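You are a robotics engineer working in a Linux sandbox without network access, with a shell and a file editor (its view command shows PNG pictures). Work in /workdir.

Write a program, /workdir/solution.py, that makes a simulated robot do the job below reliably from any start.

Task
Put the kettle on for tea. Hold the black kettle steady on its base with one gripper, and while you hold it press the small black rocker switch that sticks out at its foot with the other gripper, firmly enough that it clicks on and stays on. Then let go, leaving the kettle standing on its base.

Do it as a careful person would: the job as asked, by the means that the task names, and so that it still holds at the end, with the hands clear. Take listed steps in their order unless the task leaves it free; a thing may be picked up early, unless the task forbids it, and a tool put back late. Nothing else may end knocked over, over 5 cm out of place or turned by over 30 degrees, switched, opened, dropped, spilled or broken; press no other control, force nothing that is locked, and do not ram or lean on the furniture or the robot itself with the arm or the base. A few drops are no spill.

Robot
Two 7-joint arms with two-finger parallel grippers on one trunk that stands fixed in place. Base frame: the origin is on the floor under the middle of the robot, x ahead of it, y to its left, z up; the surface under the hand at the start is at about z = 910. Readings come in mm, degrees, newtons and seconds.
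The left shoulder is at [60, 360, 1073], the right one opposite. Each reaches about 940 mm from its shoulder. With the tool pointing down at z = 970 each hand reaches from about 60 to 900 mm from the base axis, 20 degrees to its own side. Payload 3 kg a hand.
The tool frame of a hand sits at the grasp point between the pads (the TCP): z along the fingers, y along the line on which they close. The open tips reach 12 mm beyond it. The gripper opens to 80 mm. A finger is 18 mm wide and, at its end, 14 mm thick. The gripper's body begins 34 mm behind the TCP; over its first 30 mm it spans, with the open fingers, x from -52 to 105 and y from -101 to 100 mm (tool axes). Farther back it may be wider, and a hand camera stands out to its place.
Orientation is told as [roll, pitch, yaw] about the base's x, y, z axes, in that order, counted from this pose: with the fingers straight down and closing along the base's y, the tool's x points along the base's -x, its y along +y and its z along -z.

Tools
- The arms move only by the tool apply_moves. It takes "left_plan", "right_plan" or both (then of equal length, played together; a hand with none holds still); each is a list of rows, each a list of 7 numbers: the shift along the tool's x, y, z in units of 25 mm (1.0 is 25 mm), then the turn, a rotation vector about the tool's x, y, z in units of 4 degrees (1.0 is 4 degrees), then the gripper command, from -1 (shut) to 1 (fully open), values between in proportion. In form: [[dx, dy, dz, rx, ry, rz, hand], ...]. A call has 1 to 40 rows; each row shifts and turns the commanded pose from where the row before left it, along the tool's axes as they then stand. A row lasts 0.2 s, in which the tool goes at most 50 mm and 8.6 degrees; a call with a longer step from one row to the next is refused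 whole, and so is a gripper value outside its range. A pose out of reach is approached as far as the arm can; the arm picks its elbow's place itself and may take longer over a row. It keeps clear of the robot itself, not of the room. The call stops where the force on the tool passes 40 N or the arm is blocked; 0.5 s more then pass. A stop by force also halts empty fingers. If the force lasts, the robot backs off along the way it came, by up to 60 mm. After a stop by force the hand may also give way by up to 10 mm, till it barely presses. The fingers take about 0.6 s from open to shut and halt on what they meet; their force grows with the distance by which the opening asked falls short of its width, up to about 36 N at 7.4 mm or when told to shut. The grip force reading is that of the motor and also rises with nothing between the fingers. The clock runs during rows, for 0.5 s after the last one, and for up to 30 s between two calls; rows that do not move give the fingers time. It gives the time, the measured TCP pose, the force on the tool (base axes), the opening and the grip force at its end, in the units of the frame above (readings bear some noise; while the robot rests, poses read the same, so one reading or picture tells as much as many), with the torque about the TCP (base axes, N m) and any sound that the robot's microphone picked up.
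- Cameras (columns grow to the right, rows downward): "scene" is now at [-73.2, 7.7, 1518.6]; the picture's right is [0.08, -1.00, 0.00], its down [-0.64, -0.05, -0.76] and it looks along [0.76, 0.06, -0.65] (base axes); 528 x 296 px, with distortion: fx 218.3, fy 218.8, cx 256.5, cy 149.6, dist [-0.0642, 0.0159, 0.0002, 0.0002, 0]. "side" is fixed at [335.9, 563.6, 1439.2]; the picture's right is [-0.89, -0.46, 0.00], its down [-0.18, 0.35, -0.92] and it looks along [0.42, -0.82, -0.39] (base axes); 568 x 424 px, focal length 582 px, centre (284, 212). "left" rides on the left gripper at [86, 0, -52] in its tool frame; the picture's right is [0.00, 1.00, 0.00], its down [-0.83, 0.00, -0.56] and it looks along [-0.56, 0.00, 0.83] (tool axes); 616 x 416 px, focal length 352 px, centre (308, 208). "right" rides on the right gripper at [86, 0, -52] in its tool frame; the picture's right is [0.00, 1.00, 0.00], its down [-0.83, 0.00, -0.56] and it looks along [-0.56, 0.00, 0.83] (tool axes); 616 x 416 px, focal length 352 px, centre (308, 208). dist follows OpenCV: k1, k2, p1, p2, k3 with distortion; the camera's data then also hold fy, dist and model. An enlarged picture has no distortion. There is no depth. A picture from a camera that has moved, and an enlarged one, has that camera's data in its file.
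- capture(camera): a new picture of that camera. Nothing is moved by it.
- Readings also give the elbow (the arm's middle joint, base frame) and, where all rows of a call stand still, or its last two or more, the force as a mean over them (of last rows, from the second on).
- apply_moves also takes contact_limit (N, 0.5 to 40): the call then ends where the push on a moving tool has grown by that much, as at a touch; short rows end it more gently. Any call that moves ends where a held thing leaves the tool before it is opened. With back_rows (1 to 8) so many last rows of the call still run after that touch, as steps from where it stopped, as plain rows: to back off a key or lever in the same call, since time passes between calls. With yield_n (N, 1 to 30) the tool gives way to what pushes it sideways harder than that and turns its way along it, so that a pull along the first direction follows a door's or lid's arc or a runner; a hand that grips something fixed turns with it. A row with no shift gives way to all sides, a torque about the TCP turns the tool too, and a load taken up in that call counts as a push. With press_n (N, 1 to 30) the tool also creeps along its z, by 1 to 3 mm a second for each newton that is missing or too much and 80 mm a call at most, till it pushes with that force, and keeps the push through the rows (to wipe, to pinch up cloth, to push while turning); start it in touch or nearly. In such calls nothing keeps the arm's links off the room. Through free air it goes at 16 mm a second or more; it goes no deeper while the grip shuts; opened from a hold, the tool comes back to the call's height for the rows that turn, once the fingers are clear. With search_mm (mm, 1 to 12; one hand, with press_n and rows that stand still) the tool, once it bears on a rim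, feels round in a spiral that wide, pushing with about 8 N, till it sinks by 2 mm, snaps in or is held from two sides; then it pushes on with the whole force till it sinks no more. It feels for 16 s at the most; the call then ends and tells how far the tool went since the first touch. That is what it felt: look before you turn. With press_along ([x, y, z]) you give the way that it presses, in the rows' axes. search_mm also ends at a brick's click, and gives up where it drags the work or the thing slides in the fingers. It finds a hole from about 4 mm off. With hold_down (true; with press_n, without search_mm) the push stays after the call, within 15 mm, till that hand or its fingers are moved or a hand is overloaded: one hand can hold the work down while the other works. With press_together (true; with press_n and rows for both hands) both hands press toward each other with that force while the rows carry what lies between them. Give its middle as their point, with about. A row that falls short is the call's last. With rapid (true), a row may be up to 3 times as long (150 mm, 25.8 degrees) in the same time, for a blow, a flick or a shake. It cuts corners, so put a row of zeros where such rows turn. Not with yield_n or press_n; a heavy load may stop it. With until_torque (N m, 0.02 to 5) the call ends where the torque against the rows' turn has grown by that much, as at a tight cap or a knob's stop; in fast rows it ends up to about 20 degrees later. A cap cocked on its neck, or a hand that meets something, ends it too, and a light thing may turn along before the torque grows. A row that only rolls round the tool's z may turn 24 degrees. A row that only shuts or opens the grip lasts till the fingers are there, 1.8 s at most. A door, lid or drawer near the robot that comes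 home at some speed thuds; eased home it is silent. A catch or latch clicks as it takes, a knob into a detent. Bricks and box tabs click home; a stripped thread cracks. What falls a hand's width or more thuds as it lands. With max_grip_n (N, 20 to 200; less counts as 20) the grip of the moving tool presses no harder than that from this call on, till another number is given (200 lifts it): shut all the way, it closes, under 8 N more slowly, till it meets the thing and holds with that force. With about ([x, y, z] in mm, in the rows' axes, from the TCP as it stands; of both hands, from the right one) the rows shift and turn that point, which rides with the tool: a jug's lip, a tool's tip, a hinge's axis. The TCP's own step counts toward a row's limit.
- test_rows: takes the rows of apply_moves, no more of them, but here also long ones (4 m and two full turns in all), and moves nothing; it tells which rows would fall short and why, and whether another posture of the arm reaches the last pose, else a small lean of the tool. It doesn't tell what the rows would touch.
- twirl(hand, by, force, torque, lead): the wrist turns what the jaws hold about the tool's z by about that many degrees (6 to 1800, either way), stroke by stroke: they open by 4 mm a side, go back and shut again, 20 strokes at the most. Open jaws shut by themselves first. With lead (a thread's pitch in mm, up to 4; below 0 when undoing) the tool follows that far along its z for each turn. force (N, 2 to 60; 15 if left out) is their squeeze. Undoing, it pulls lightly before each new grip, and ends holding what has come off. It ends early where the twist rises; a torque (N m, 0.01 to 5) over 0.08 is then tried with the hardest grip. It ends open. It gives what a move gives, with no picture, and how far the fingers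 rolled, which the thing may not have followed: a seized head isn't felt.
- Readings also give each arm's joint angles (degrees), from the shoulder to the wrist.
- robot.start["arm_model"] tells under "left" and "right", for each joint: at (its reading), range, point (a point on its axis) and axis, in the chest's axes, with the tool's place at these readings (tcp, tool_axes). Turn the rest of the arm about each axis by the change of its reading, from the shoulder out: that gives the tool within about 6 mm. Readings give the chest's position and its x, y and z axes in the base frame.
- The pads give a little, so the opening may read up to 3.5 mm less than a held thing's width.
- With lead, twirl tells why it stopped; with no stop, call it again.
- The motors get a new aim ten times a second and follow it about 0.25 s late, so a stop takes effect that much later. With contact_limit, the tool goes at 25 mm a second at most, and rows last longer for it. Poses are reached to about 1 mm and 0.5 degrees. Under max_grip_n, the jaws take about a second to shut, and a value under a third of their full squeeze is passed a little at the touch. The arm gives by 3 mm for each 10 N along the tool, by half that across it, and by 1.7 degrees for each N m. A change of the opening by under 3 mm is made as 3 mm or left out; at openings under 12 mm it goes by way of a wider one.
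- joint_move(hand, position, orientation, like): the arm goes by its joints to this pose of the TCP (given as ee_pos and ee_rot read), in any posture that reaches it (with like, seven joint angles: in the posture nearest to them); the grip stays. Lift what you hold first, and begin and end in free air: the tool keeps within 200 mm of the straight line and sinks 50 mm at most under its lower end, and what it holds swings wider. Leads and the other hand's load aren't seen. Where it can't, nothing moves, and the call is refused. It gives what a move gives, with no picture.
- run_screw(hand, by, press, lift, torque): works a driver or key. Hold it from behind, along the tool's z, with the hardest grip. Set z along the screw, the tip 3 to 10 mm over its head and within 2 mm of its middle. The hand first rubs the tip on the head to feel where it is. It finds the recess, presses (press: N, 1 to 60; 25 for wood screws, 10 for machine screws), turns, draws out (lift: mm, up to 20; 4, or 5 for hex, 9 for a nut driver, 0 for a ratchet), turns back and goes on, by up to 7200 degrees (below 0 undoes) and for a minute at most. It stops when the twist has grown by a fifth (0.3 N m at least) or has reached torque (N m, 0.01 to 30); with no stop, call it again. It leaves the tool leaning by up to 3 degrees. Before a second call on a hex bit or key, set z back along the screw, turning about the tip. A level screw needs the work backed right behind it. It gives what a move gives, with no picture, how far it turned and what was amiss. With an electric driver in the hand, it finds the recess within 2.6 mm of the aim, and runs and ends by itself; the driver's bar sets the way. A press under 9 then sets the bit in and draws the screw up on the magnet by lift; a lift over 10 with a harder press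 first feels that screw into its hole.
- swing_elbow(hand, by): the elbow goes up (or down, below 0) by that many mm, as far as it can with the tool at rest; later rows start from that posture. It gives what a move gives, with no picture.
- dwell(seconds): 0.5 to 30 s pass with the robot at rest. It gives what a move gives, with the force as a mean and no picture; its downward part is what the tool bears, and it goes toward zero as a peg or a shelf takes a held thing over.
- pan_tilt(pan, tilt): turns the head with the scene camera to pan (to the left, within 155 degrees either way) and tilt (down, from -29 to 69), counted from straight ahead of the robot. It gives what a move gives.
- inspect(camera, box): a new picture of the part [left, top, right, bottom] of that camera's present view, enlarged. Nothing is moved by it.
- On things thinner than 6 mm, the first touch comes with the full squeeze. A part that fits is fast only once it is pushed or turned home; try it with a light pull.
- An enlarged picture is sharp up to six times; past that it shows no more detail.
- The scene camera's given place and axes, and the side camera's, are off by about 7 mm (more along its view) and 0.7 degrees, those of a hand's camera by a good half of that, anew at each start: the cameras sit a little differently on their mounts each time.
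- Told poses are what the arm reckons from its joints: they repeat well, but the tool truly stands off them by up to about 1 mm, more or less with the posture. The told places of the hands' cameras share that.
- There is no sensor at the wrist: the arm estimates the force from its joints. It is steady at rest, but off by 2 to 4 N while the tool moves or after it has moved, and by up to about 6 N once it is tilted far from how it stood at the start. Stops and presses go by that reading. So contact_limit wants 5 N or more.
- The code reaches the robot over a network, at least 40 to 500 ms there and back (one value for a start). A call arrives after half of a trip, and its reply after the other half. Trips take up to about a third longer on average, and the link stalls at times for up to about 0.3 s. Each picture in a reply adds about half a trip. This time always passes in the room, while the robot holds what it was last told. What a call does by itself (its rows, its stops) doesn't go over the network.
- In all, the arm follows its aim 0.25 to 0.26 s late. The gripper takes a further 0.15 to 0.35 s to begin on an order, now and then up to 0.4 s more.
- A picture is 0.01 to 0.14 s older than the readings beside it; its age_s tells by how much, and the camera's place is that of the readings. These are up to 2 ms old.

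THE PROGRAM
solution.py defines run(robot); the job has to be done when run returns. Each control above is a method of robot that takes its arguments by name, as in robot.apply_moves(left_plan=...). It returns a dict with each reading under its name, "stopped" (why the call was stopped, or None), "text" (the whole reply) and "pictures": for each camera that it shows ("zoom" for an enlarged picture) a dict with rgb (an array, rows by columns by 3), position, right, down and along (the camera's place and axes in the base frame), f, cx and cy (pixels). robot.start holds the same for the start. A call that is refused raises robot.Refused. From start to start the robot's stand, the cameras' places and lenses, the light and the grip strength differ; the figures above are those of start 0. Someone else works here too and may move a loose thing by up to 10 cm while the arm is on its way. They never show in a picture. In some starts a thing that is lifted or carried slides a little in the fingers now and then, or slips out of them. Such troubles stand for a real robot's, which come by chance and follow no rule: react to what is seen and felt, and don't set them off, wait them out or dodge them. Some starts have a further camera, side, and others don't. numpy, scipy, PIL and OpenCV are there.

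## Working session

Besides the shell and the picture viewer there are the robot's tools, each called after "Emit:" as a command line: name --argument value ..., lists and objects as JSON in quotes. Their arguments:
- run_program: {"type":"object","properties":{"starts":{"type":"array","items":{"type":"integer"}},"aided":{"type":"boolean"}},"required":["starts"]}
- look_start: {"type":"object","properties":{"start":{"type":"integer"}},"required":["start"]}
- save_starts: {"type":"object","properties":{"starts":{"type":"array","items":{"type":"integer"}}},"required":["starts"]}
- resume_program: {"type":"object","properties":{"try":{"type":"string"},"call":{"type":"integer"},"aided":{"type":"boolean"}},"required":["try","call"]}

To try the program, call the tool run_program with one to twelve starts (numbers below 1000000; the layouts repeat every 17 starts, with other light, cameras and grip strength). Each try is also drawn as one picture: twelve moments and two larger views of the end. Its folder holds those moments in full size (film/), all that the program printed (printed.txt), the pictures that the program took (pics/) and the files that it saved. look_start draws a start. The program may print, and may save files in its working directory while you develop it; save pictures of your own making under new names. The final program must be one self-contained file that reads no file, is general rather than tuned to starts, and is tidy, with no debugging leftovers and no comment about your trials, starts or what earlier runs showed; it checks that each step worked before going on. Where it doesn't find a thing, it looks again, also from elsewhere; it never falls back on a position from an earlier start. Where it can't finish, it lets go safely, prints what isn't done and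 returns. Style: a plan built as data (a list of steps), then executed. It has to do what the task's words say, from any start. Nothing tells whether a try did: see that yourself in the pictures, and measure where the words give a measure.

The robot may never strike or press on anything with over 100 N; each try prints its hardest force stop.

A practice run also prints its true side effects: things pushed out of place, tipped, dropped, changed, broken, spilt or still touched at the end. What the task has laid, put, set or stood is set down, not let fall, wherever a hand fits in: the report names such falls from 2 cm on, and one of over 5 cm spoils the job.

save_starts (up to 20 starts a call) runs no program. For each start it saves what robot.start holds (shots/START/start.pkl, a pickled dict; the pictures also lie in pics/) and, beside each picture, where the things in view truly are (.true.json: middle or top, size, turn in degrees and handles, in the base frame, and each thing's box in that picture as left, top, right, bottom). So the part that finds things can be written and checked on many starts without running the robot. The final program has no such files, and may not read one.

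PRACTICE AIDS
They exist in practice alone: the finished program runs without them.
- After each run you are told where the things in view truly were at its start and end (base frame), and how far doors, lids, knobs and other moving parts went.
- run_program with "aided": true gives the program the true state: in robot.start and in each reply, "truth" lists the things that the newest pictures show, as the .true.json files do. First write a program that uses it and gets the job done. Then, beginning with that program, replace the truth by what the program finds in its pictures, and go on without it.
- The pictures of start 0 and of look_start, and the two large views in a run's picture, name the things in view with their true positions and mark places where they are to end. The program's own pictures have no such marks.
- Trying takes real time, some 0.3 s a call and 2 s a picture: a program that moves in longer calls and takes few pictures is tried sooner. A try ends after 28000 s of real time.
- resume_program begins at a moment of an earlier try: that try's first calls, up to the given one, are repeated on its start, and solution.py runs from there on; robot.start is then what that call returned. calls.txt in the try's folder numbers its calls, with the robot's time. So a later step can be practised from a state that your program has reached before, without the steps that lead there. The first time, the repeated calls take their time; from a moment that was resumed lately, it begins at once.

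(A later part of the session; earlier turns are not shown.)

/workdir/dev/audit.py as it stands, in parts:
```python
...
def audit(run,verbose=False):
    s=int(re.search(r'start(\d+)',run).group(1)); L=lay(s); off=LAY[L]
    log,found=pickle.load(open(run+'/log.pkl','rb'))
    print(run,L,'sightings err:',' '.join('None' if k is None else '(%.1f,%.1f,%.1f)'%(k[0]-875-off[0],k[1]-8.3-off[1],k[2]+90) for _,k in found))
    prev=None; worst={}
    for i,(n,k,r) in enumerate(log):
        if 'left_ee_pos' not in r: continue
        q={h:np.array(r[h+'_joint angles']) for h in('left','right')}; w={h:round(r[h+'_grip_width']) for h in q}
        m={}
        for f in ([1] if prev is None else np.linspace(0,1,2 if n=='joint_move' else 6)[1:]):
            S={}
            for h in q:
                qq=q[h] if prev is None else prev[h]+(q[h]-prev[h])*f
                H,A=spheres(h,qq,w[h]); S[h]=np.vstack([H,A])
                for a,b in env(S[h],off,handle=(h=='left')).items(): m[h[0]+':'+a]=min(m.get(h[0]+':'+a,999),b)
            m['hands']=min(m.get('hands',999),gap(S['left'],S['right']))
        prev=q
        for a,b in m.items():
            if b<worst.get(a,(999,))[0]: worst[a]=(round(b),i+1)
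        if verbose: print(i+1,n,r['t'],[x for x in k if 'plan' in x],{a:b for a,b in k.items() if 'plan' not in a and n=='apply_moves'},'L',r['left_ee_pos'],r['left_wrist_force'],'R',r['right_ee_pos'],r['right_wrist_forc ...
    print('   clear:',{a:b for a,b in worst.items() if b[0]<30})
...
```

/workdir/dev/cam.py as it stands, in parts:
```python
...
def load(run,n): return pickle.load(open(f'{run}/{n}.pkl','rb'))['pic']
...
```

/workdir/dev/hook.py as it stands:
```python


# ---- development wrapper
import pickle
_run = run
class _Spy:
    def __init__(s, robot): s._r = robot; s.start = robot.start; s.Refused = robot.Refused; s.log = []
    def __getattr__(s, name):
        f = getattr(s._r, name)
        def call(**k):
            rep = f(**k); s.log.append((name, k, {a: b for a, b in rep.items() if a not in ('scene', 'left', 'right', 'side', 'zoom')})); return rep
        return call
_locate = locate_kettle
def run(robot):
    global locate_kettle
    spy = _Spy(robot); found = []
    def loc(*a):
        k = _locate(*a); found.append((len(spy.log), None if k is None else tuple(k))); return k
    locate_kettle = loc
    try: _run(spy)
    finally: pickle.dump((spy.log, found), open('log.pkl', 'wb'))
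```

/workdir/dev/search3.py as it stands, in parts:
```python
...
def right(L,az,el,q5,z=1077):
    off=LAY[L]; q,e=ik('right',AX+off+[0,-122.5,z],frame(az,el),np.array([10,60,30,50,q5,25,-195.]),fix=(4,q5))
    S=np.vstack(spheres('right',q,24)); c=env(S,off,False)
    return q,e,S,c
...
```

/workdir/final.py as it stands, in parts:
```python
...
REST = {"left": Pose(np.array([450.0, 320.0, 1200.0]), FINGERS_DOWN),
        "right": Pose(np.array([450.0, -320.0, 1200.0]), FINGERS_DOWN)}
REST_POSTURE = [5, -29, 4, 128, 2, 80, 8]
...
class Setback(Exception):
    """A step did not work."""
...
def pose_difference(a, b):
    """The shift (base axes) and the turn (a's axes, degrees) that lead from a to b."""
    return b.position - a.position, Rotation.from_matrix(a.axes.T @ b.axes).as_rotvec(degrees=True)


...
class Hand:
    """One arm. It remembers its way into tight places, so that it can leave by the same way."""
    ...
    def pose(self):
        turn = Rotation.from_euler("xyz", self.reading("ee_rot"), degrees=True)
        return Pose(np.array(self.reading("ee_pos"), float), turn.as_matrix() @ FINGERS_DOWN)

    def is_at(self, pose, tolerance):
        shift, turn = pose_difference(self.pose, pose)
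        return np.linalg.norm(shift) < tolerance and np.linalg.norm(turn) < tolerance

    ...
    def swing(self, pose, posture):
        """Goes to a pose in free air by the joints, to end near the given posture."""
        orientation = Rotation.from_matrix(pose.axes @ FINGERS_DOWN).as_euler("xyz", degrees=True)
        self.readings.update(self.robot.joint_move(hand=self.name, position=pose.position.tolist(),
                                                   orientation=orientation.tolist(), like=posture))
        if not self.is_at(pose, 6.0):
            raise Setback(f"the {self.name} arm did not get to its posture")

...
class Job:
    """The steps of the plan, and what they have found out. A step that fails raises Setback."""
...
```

```bash
cd /workdir && python3 dev/audit.py -v runs/013_start43 | cut -c1-170 | sed -n '1p;15,28p'; sed -n 1,75p final.py; echo ...; sed -n '/^class Hand/,/^PLAN/p' final.py; awk 'length>115{print FILENAME": "FNR}' final.py
```

```text
runs/013_start43 B sightings err: (-4.6,-15.2,-0.9) (-0.3,-2.3,-0.8) (-1.2,-1.2,-0.5) (-1.2,-1.2,-0.5) (-0.9,-0.9,-0.5) (-1.3,-1.0,-0.5) (-1.3,-0.9,-0.6) (-1.1,-0.7,-0.6)
23 dwell 43.7 [] {} L [771.8, -4.7, 978.2] [0.2, 0.1, -0.5] R [873.2, -65.6, 1074.7] [-0.5, 0.7, -0.9] 24.0   {'l:rack': 20, 'l:kettle': 16, 'r:rack': 20, 'hands': 18}
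24 apply_moves 47.9 ['left_plan'] {'contact_limit': 10} L [771.7, -5.5, 956.0] [2.7, 1.0, 5.3] R [873.1, -65.6, 1074.7] [-0.4, 0.5, -0.8] 24.0  click {'l:rack': 18, 'l:pl
25 apply_moves 48.9 ['left_plan'] {} L [771.1, -4.8, 973.9] [2.5, 0.2, -1.0] R [873.2, -65.5, 1074.7] [0.0, 1.1, -0.8] 24.0   {'l:rack': 18, 'l:cutl': 12, 'l:kettle': 16,
26 apply_moves 50.5 ['left_plan'] {} L [772.5, -3.9, 978.5] [0.2, -0.7, 0.5] R [873.2, -65.5, 1074.7] [-0.4, 0.8, -0.8] 24.0   {'l:rack': 20, 'l:cutl': 28, 'l:kettle': 15
27 apply_moves 51.9 ['left_plan'] {} L [749.9, 31.4, 992.8] [3.1, -0.2, -0.7] R [873.3, -65.5, 1074.7] [-0.7, 0.2, -0.8] 24.0   {'l:rack': 28, 'l:kettle': 16, 'r:rack': 2
28 dwell 53.0 [] {} L [750.1, 31.6, 992.4] [2.5, -0.8, -0.7] R [873.3, -65.5, 1074.7] [-0.4, 0.4, -0.8] 24.0   {'l:kettle': 30, 'r:rack': 20}
30 apply_moves 55.1 ['left_plan'] {} L [718.3, 79.3, 1037.3] [1.9, -0.2, -2.4] R [873.2, -65.5, 1074.7] [0.7, 0.9, -0.8] 24.0   {'r:rack': 20}
31 apply_moves 56.9 ['left_plan'] {} L [688.7, 115.0, 1088.6] [3.2, -0.4, -2.6] R [873.3, -65.5, 1074.7] [-0.2, 0.3, -1.0] 24.0   {'r:rack': 21}
32 apply_moves 58.3 ['right_plan'] {} L [688.7, 114.8, 1088.6] [2.5, -0.1, -1.4] R [873.3, -65.3, 1075.2] [-0.2, 0.1, 0.9] 56.0   {'r:rack': 21, 'r:kettle': 26}
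33 apply_moves 60.1 ['right_plan'] {} L [688.9, 115.0, 1088.5] [3.3, 1.0, -2.2] R [826.6, -99.0, 1116.1] [-1.2, 0.1, 1.4] 56.0   {}
34 apply_moves 63.5 ['right_plan'] {} L [688.8, 114.9, 1088.5] [1.1, 0.7, -0.5] R [726.0, -178.3, 1211.6] [-1.1, 0.6, -0.3] 56.0   {}
36 apply_moves 66.0 ['left_plan'] {} L [687.2, 116.1, 1088.8] [2.0, -0.5, -2.5] R [726.2, -178.4, 1211.4] [-0.4, 0.7, -1.2] 56.0   {}
39 apply_moves 70.5 ['left_plan'] {} L [450.1, 319.5, 1199.4] [-0.4, 0.9, -0.9] R [726.6, -179.2, 1210.9] [-1.3, -0.3, 0.5] 56.0   {}
40 dwell 81.2 [] {} L [450.4, 320.5, 1199.4] [-2.7, 0.1, -1.4] R [726.4, -179.2, 1211.0] [-1.7, -0.1, 0.5] 56.0   {}
"""Puts the kettle on: the right hand holds it by its handle, the left presses its switch.

The kettle is found by laying its outline on the pictures, first of the head camera
and then, closely, of the left hand's camera. All hand poses are given relative to it.
Lengths are in mm and angles in degrees.
"""
from collections import namedtuple

import cv2
import numpy as np
from scipy.ndimage import map_coordinates
from scipy.optimize import least_squares
from scipy.spatial.transform import Rotation

Pose = namedtuple("Pose", "position axes")      # axes: the tool's x, y and z as columns
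Kettle = namedtuple("Kettle", "x y yaw")        # its axis, and the way that its handle points
Step = namedtuple("Step", "name action on_setback")
START_OVER, TRY_AGAIN = "start over", "try again"

UP = np.array([0.0, 0.0, 1.0])
FINGERS_DOWN = np.diag([-1.0, 1.0, -1.0])
COUNTER_Z = 910.0

# The shape of the kettle on its base. Radii count from its axis, heights from the
# counter and angles from the handle, anticlockwise as seen from above.
BODY_RADIUS, BODY_TAPER = 81.6, -0.101
HANDLE_LINE = np.array([[82.0, 194.5], [95.9, 195.3], [109.1, 190.7], [119.1, 179.6],
                        [122.7, 160.0], [123.9, 140.0], [125.0, 120.0], [126.2, 100.0],
                        [125.5, 79.9], [117.8, 67.0], [104.9, 59.7], [92.6, 56.1]])
HANDLE_RADIUS = 11.0
HANDLE_GRIP_WIDTHS = (17.0, 33.0)
GAUGE_ANGLE, GAUGE_HALF_WIDTH, GAUGE_HEIGHTS = -105.2, 5.0, (60.0, 150.0)
HOLD_POINT = (0.0, 122.0, 166.0)                # angle, radius, height
SWITCH_POINT = (-60.0, 119.0, 42.0)
LAMP_POINT = (-60.0, 109.0, 34.0)
SWITCH_TRAVEL = 11.0

# The gripper, in the tool frame.
PAD_SIDE, PAD_THICKNESS, PAD_END = 9.0, 8.7, 10.3
PRESSING_EDGE = np.array([9.0, 7.0, 12.0])
OPEN, AROUND_HANDLE, SHUT = 1.0, 0.4, -1.0

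# Hand attitudes: heading (from the handle's way), dip and roll. They keep the wrists above
# the counter and leave room for both hands between the kettle and what stands beside it.
HOLD_ATTITUDES = [(128, 36, 0), (123, 36, 0), (118, 35, 0), (134, 38, 0)]
PRESS_ATTITUDE = (61, 57, 155)
# Places for the left hand to look from, as (angle, radius, height, dip): at the kettle, and
# at its own pads, which show best before a light background.
KETTLE_LOOKS = [(-107, 195, 178, 42), (-105, 265, 190, 44), (-120, 270, 230, 52)]
PAD_LOOKS = [(-105, 280, 280, 44), (-105, 280, 230, 56), (-105, 265, 190, 44)]
# The left hand's way to the switch, as (angle, distance, height) off the pressing pose.
WAY_TO_SWITCH = [(-147, 100, 70), (-150, 42, 24)]
HOVER = 10.0                                    # the fingertips' height over the switch before a press
# For each press: its force (N), and a shift of the aim (angle, distance).
PRESSES = [(10, 0, 0), (14, 30, 6), (18, -120, 6)]

REST = {"left": Pose(np.array([450.0, 320.0, 1200.0]), FINGERS_DOWN),
        "right": Pose(np.array([450.0, -320.0, 1200.0]), FINGERS_DOWN)}
REST_POSTURE = [5, -29, 4, 128, 2, 80, 8]
HOLD_POSTURE = [-30, 30, 55, 105, -25, 10, -190]    # elbow out, hand camera on top
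# To survey the counter: pan and tilt of the head, then headings of the resting left hand.
HEAD_LOOKS = [(0, 28), (0, 36), (25, 30), (-25, 30)]
HAND_HEADINGS = [-30, 0, -55]
COUNTER_GRID = np.arange(500.0, 1150.0, 10.0), np.arange(-600.0, 600.0, 5.0)

TOUCH_N = 10.0
GRIP_N = 30.0
GIVE_PER_N = 0.5                                # mm by which the arm gives as it presses
MOST_SETBACKS = 5


class Setback(Exception):
    """A step did not work."""


...
class Hand:
    """One arm. It remembers its way into tight places, so that it can leave by the same way."""

    def __init__(self, robot, name, readings):
        self.robot, self.name = robot, name
        self.readings = readings                # the newest readings, shared by both hands
        self.grip = OPEN
        self.way_back = []

    def reading(self, key):
        return self.readings[f"{self.name}_{key}"]

    @property
    def pose(self):
        turn = Rotation.from_euler("xyz", self.reading("ee_rot"), degrees=True)
        return Pose(np.array(self.reading("ee_pos"), float), turn.as_matrix() @ FINGERS_DOWN)

    def is_at(self, pose, tolerance):
        shift, turn = pose_difference(self.pose, pose)
        return np.linalg.norm(shift) < tolerance and np.linalg.norm(turn) < tolerance

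    def play(self, rows, **options):
        """Runs the rows till they end or are stopped; gives the last reply."""
        for first in range(0, len(rows), 40):
            reply = self.robot.apply_moves(**{f"{self.name}_plan": rows[first:first + 40]}, **options)
            self.readings.update(reply)
            if reply["stopped"]:
                break
        return reply

    def set_grip(self, grip, **options):
        self.grip = grip
        self.play([[0.0] * 6 + [grip]] * 2, **options)

    def can_reach(self, pose):
        rows = rows_between(self.pose, pose, self.grip, 25)
        return "every row is in reach" in self.robot.test_rows(**{f"{self.name}_plan": rows})["text"]

    def move(self, pose, step=30, **options):
        """Goes straight to the pose, and corrects once for what the arm had given under load."""
        for _ in range(2):
            stopped = self.play(rows_between(self.pose, pose, self.grip, step), **options)["stopped"]
            if stopped:
                raise Setback(f"the {self.name} hand was stopped ({stopped})")
            if self.is_at(pose, 2.5):
                return
        if not self.is_at(pose, 4.0):
            raise Setback(f"the {self.name} hand fell short of its aim")

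    def swing(self, pose, posture):
        """Goes to a pose in free air by the joints, to end near the given posture."""
        orientation = Rotation.from_matrix(pose.axes @ FINGERS_DOWN).as_euler("xyz", degrees=True)
        self.readings.update(self.robot.joint_move(hand=self.name, position=pose.position.tolist(),
                                                   orientation=orientation.tolist(), like=posture))
        if not self.is_at(pose, 6.0):
            raise Setback(f"the {self.name} arm did not get to its posture")

    def advance(self, pose, careful=False):
        """Moves and notes the way back; a careful move is slow and ends at a touch."""
        self.way_back.append(self.pose)
        if careful:
            self.move(pose, step=5, contact_limit=TOUCH_N)
        else:
            self.move(pose)

    def push_down(self, depth, force):
        """Creeps down till it meets this force, and notes the way back."""
        above = self.pose
        self.way_back.append(above)
        below = Pose(above.position - depth * UP, above.axes)
        self.play(rows_between(above, below, self.grip, 1.5), contact_limit=force)

    def retreat(self, legs=None):
        """Goes back the way it came, by so many legs or by all."""
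        for _ in range(len(self.way_back) if legs is None else legs):
            self.move(self.way_back[-1], step=12)
            self.way_back.pop()


# ---------------------------------------------------------------- the job

class Job:
    """The steps of the plan, and what they have found out. A step that fails raises Setback."""

    def __init__(self, robot):
        self.robot = robot
        self.readings = dict(robot.start)
        self.left, self.right = (Hand(robot, name, self.readings) for name in ("left", "right"))
        self.camera_error = np.zeros(3)
        self.kettle = None
        self.kettle_before_grip = None
        self.hold_attitude = None
        self.right_is_swung_out = False

    # Looking and checking

    def left_picture(self):
        return self.robot.capture(camera="left")["pictures"]["left"]

    def left_view(self):
        return View(self.left_picture(), self.left.pose.axes @ self.camera_error)

    def survey_views(self):
        """Views over the counter, first from the head and then from the left hand."""
        scene = self.robot.start["pictures"]["scene"]
        middle, half = np.array([scene["cx"], scene["cy"]]), scene["f"] * np.array([0.42, 0.24])
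        box = [int(v) for v in np.r_[middle - half, middle + half]]
        for pan, tilt in HEAD_LOOKS:
            self.robot.pan_tilt(pan=pan, tilt=tilt)
            yield View(self.robot.inspect(camera="scene", box=box)["pictures"]["zoom"])
        for heading in HAND_HEADINGS:
            self.left.move(Pose(REST["left"].position, attitude(heading, 52, 180)))
            yield self.left_view()

    def sight_kettle(self):
        """Finds the kettle anew with the left camera; gives how far it is off the last sighting."""
        span = np.arange(-132.0, 133.0, 3.0)
        for _ in range(2):
            found = locate_kettle(self.left_view(), self.kettle.x + span, self.kettle.y + span, 0.4)
            if found:
                moved, self.kettle = displacement(found, self.kettle), found
                return moved
        return np.inf

    def check_kettle(self, tolerance):
        if self.sight_kettle() > tolerance:
            raise Setback("the kettle is not seen where it stood")

    def check_hold(self):
        self.readings.update(self.robot.dwell(seconds=0.5))
        narrowest, widest = HANDLE_GRIP_WIDTHS
        if not (narrowest < self.right.reading("grip_width") < widest and self.right.reading("grasp_force") > 8):
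            raise Setback("the right hand does not hold the handle")

    # The steps

    def rest_hands(self):
        self.let_go()
        self.left.grip = self.right.grip = OPEN
        self.left.move(REST["left"])
        if self.right_is_swung_out:
            self.right.swing(REST["right"], REST_POSTURE)
            self.right_is_swung_out = False
        self.right.move(REST["right"])

    def find_kettle(self):
        for view in self.survey_views():
            self.kettle = locate_kettle(view, *COUNTER_GRID, 0.7)
            if self.kettle:
                return
        raise Setback("no camera sees the kettle")

    def calibrate_camera(self):
        """Keeps the best fit of the pads; without a fair one, the camera's told place stands."""
        best_share = 0.7
        for look in PAD_LOOKS:
            self.left.move(look_pose(self.kettle, look))
            error, share = mount_error(View(self.left_picture()), self.left.pose, self.left.reading("grip_width"))
            if share > best_share:
                self.camera_error, best_share = error, share
            if best_share > 0.9:
                return

    def measure_kettle(self):
        """Brings the left camera before the kettle, and follows it till two sightings agree."""
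        self.sight_kettle()
        for look in KETTLE_LOOKS:
            for _ in range(2):
                self.left.move(look_pose(self.kettle, look))
                if self.sight_kettle() < 15:
                    return
        raise Setback("the left camera gets no steady sight of the kettle")

    def reach_for_handle(self):
        self.right_is_swung_out = True
        self.right.swing(backed_off(hold_pose(self.kettle, HOLD_ATTITUDES[0]), 230), HOLD_POSTURE)
        self.check_kettle(15)
        self.right.grip = AROUND_HANDLE
        reachable = (a for a in HOLD_ATTITUDES if self.right.can_reach(hold_pose(self.kettle, a)))
        self.hold_attitude = next(reachable, None)
        if self.hold_attitude is None:
            raise Setback("the handle is out of the right hand's reach")
        self.right.advance(backed_off(hold_pose(self.kettle, self.hold_attitude), 70))
        self.check_kettle(6)

    def grip_handle(self):
        self.right.advance(hold_pose(self.kettle, self.hold_attitude), careful=True)
        self.check_kettle(6)
        self.kettle_before_grip = self.kettle
        self.right.set_grip(SHUT, max_grip_n=GRIP_N)
        self.check_hold()
        self.check_kettle(10)

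    def reach_for_switch(self):
        self.left.grip = SHUT
        far, near = WAY_TO_SWITCH
        self.left.advance(press_pose(self.kettle, *far))
        self.left.advance(press_pose(self.kettle, *near), careful=True)

    def press_switch(self):
        for force, angle, distance in PRESSES:
            self.left.advance(press_pose(self.kettle, angle, distance, HOVER), careful=True)
            self.check_hold()
            self.left.push_down(HOVER + SWITCH_TRAVEL + GIVE_PER_N * force, force)
            self.left.retreat(legs=2)
            self.check_hold()
            if lamp_is_lit(self.left_view(), self.kettle):
                return
        raise Setback("the switch does not stay on")

    def release_handle(self):
        for _ in range(3):
            if self.right.grip != SHUT and self.right.reading("grip_width") > HANDLE_GRIP_WIDTHS[1]:
                self.right.retreat()
                return
            self.right.set_grip(AROUND_HANDLE)
        raise Setback("the right hand did not open")

    def let_go(self):
        self.left.retreat()
        self.release_handle()

    def check_standing(self):
        self.left.grip = OPEN
        self.measure_kettle()
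        if displacement(self.kettle, self.kettle_before_grip) > 12:
            raise Setback("the kettle has shifted on its base")

    def check_still_on(self):
        if not any(lamp_is_lit(self.left_view(), self.kettle) for _ in range(2)):
            raise Setback("its lamp is dark")

    def stand_clear(self):
        self.left.move(REST["left"])

    def back_out(self):
        """Takes each hand away after a setback, as far as it will go."""
        for action in (self.left.retreat, self.release_handle):
            try:
                action()
            except (Setback, self.robot.Refused) as trouble:
                print(f"While backing out: {trouble}.")


PLAN = [
```

```bash
cd /workdir && python3 - <<'E'
s=open('final.py').read()
def rep(a,b,n=1):
    global s
    assert s.count(a)==n,(a,s.count(a))
    s=s.replace(a,b)
rep('''        self.hold_attitude = None
        self.right_is_swung_out = False
''','''        self.hold_attitude = None
''')
rep('''        if self.right_is_swung_out:
            self.right.swing(REST["right"], REST_POSTURE)
            self.right_is_swung_out = False
''','''        _, turn = pose_difference(self.right.pose, REST["right"])
        if np.linalg.norm(turn) > 60:
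            self.right.swing(REST["right"], REST_POSTURE)
''')
rep('''        self.right_is_swung_out = True
''','')
rep('''    def is_at(self, pose, tolerance):
''','''    def is_at(self, pose, tolerance):
        """Whether the tool is within so many mm, and as many degrees, of the pose."""
''')
open('final.py','w').write(s)
import pickle,glob
g=[(r['right_grasp_force'],r['right_grip_width']) for f in glob.glob('runs/01*_*/log.pkl') for n,k,r in pickle.load(open(f,'rb'))[0] if n=='dwell' and r['right_grip_width']<40]
print(len(g),min(g),max(g),min(w for _,w in g),max(w for _,w in g))
E
cat > dev/faults.py <<'E'


_n={}
def _count(k):
    _n[k]=_n.get(k,0)+1; return _n[k]
_ck=Job.check_kettle; _ch=Job.check_hold; _rt=Hand.retreat
def _check_kettle(s,t):
    _ck(s,t)
    if _count('ck')==2: raise Setback('injected move')
def _check_hold(s):
    _ch(s)
    if _count('ch')==2: raise Setback('injected slip')
def _retreat(s,legs=None):
    if s.name=='right' and s.way_back and _count('rt')==3: raise Setback('injected stall')
    _rt(s,legs)
Job.check_kettle=_check_kettle; Job.check_hold=_check_hold; Hand.retreat=_retreat
E
cat final.py dev/faults.py dev/hook.py > solution.py
```

```text
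80 (20.7, 24.8) (32.4, 24.6) 23.9 25.6
```

Emit:
run_program --starts '[4]' --aided true

```text
start 4: the program ran to its end; ended at 187 s after 97 calls; force stops 0; side effects: none; picture: runs/014_start4/film.png
truly, at the start (base frame, mm): kettle middle [925.0, 76.0, 1024.0], turned -90.0 degrees; kettle switch middle [828.0, 52.0, 948.0], turned to 0.0 degrees (shut 0.0, open 14.0); folded tea towel middle [615.0, -350.0, 918.0], turned -90.0 degrees; dish cloth middle [617.0, -123.0, 911.0], its own corners [[548.0, -20.0, 913.0], [542.0, -217.0, 911.0], [680.0, -224.0, 911.0], [687.0, -27.0, 911.0]], 100% lying open; dish rack middle [860.0, -270.0, 973.0], turned -90.0 degrees; dirty mug middle [610.0, 260.0, 957.0], turned -60.0 degrees; dirty spoon middle [655.0, 20.0, 919.0], turned -5.0 degrees
truly, at the end (base frame, mm): kettle middle [926.0, 77.0, 1024.0], turned -90.0 degrees; kettle switch middle [830.0, 53.0, 939.0], turned to 14.0 degrees (shut 0.0, open 14.0); kettle lid middle [927.0, 105.0, 1125.0], turned to -0.0 degrees (shut 0.0, open 82.0); dirty mug middle [610.0, 260.0, 957.0], turned -60.0 degrees; dish rack middle [860.0, -270.0, 973.0], turned -90.0 degrees; dirty spoon middle [655.0, 20.0, 919.0], turned -5.0 degrees; dish cloth middle [617.0, -123.0, 911.0], its own corners [[548.0, -20.0, 913.0], [542.0, -217.0, 911.0], [680.0, -224.0, 911.0], [687.0, -27.0, 911.0]], 100% lying open; dirty fork middle [655.0, 80.0, 921.0], turned -15.0 degrees; dirty dinner plate middle [685.0, 460.0, 922.0], turned -90.0 degrees; folded tea towel middle [615.0, -350.0, 918.0], turned -90.0 degrees; kettle base middle [925.0, 108.0, 921.0], turned -90.0 degrees; dirty side plate middle [760.0, 220.0, 920.0], turned -90.0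 degrees
truly, parts that move: kettle switch turns from 0 (shut) to 14 (open) degrees: 0 at the start, 0 to 14 on the way, 14 at the end; kettle lid turns from 0 (shut) to 82 (open) degrees: -0 at the start, -0 to -0 on the way, -0 at the end
Could not reach for the handle: injected move.
Could not press the switch on: injected slip.
Could not let go: injected stall.
The kettle is on and stands on its base.
```

```bash
cd /workdir && cp final.py solution.py && md5sum solution.py && grep -n "pickle\|open(\|truth" solution.py; python3 -c "
for s in [52,55,58,60,68,71,99,2468,13580,271828,314159,999990]: print(s,s%17,end='; ')"
```

```text
0d93cf86080de6fa63ba3b54fba23142  solution.py
52 1; 55 4; 58 7; 60 9; 68 0; 71 3; 99 14; 2468 3; 13580 14; 271828 15; 314159 16; 999990 16; 
```

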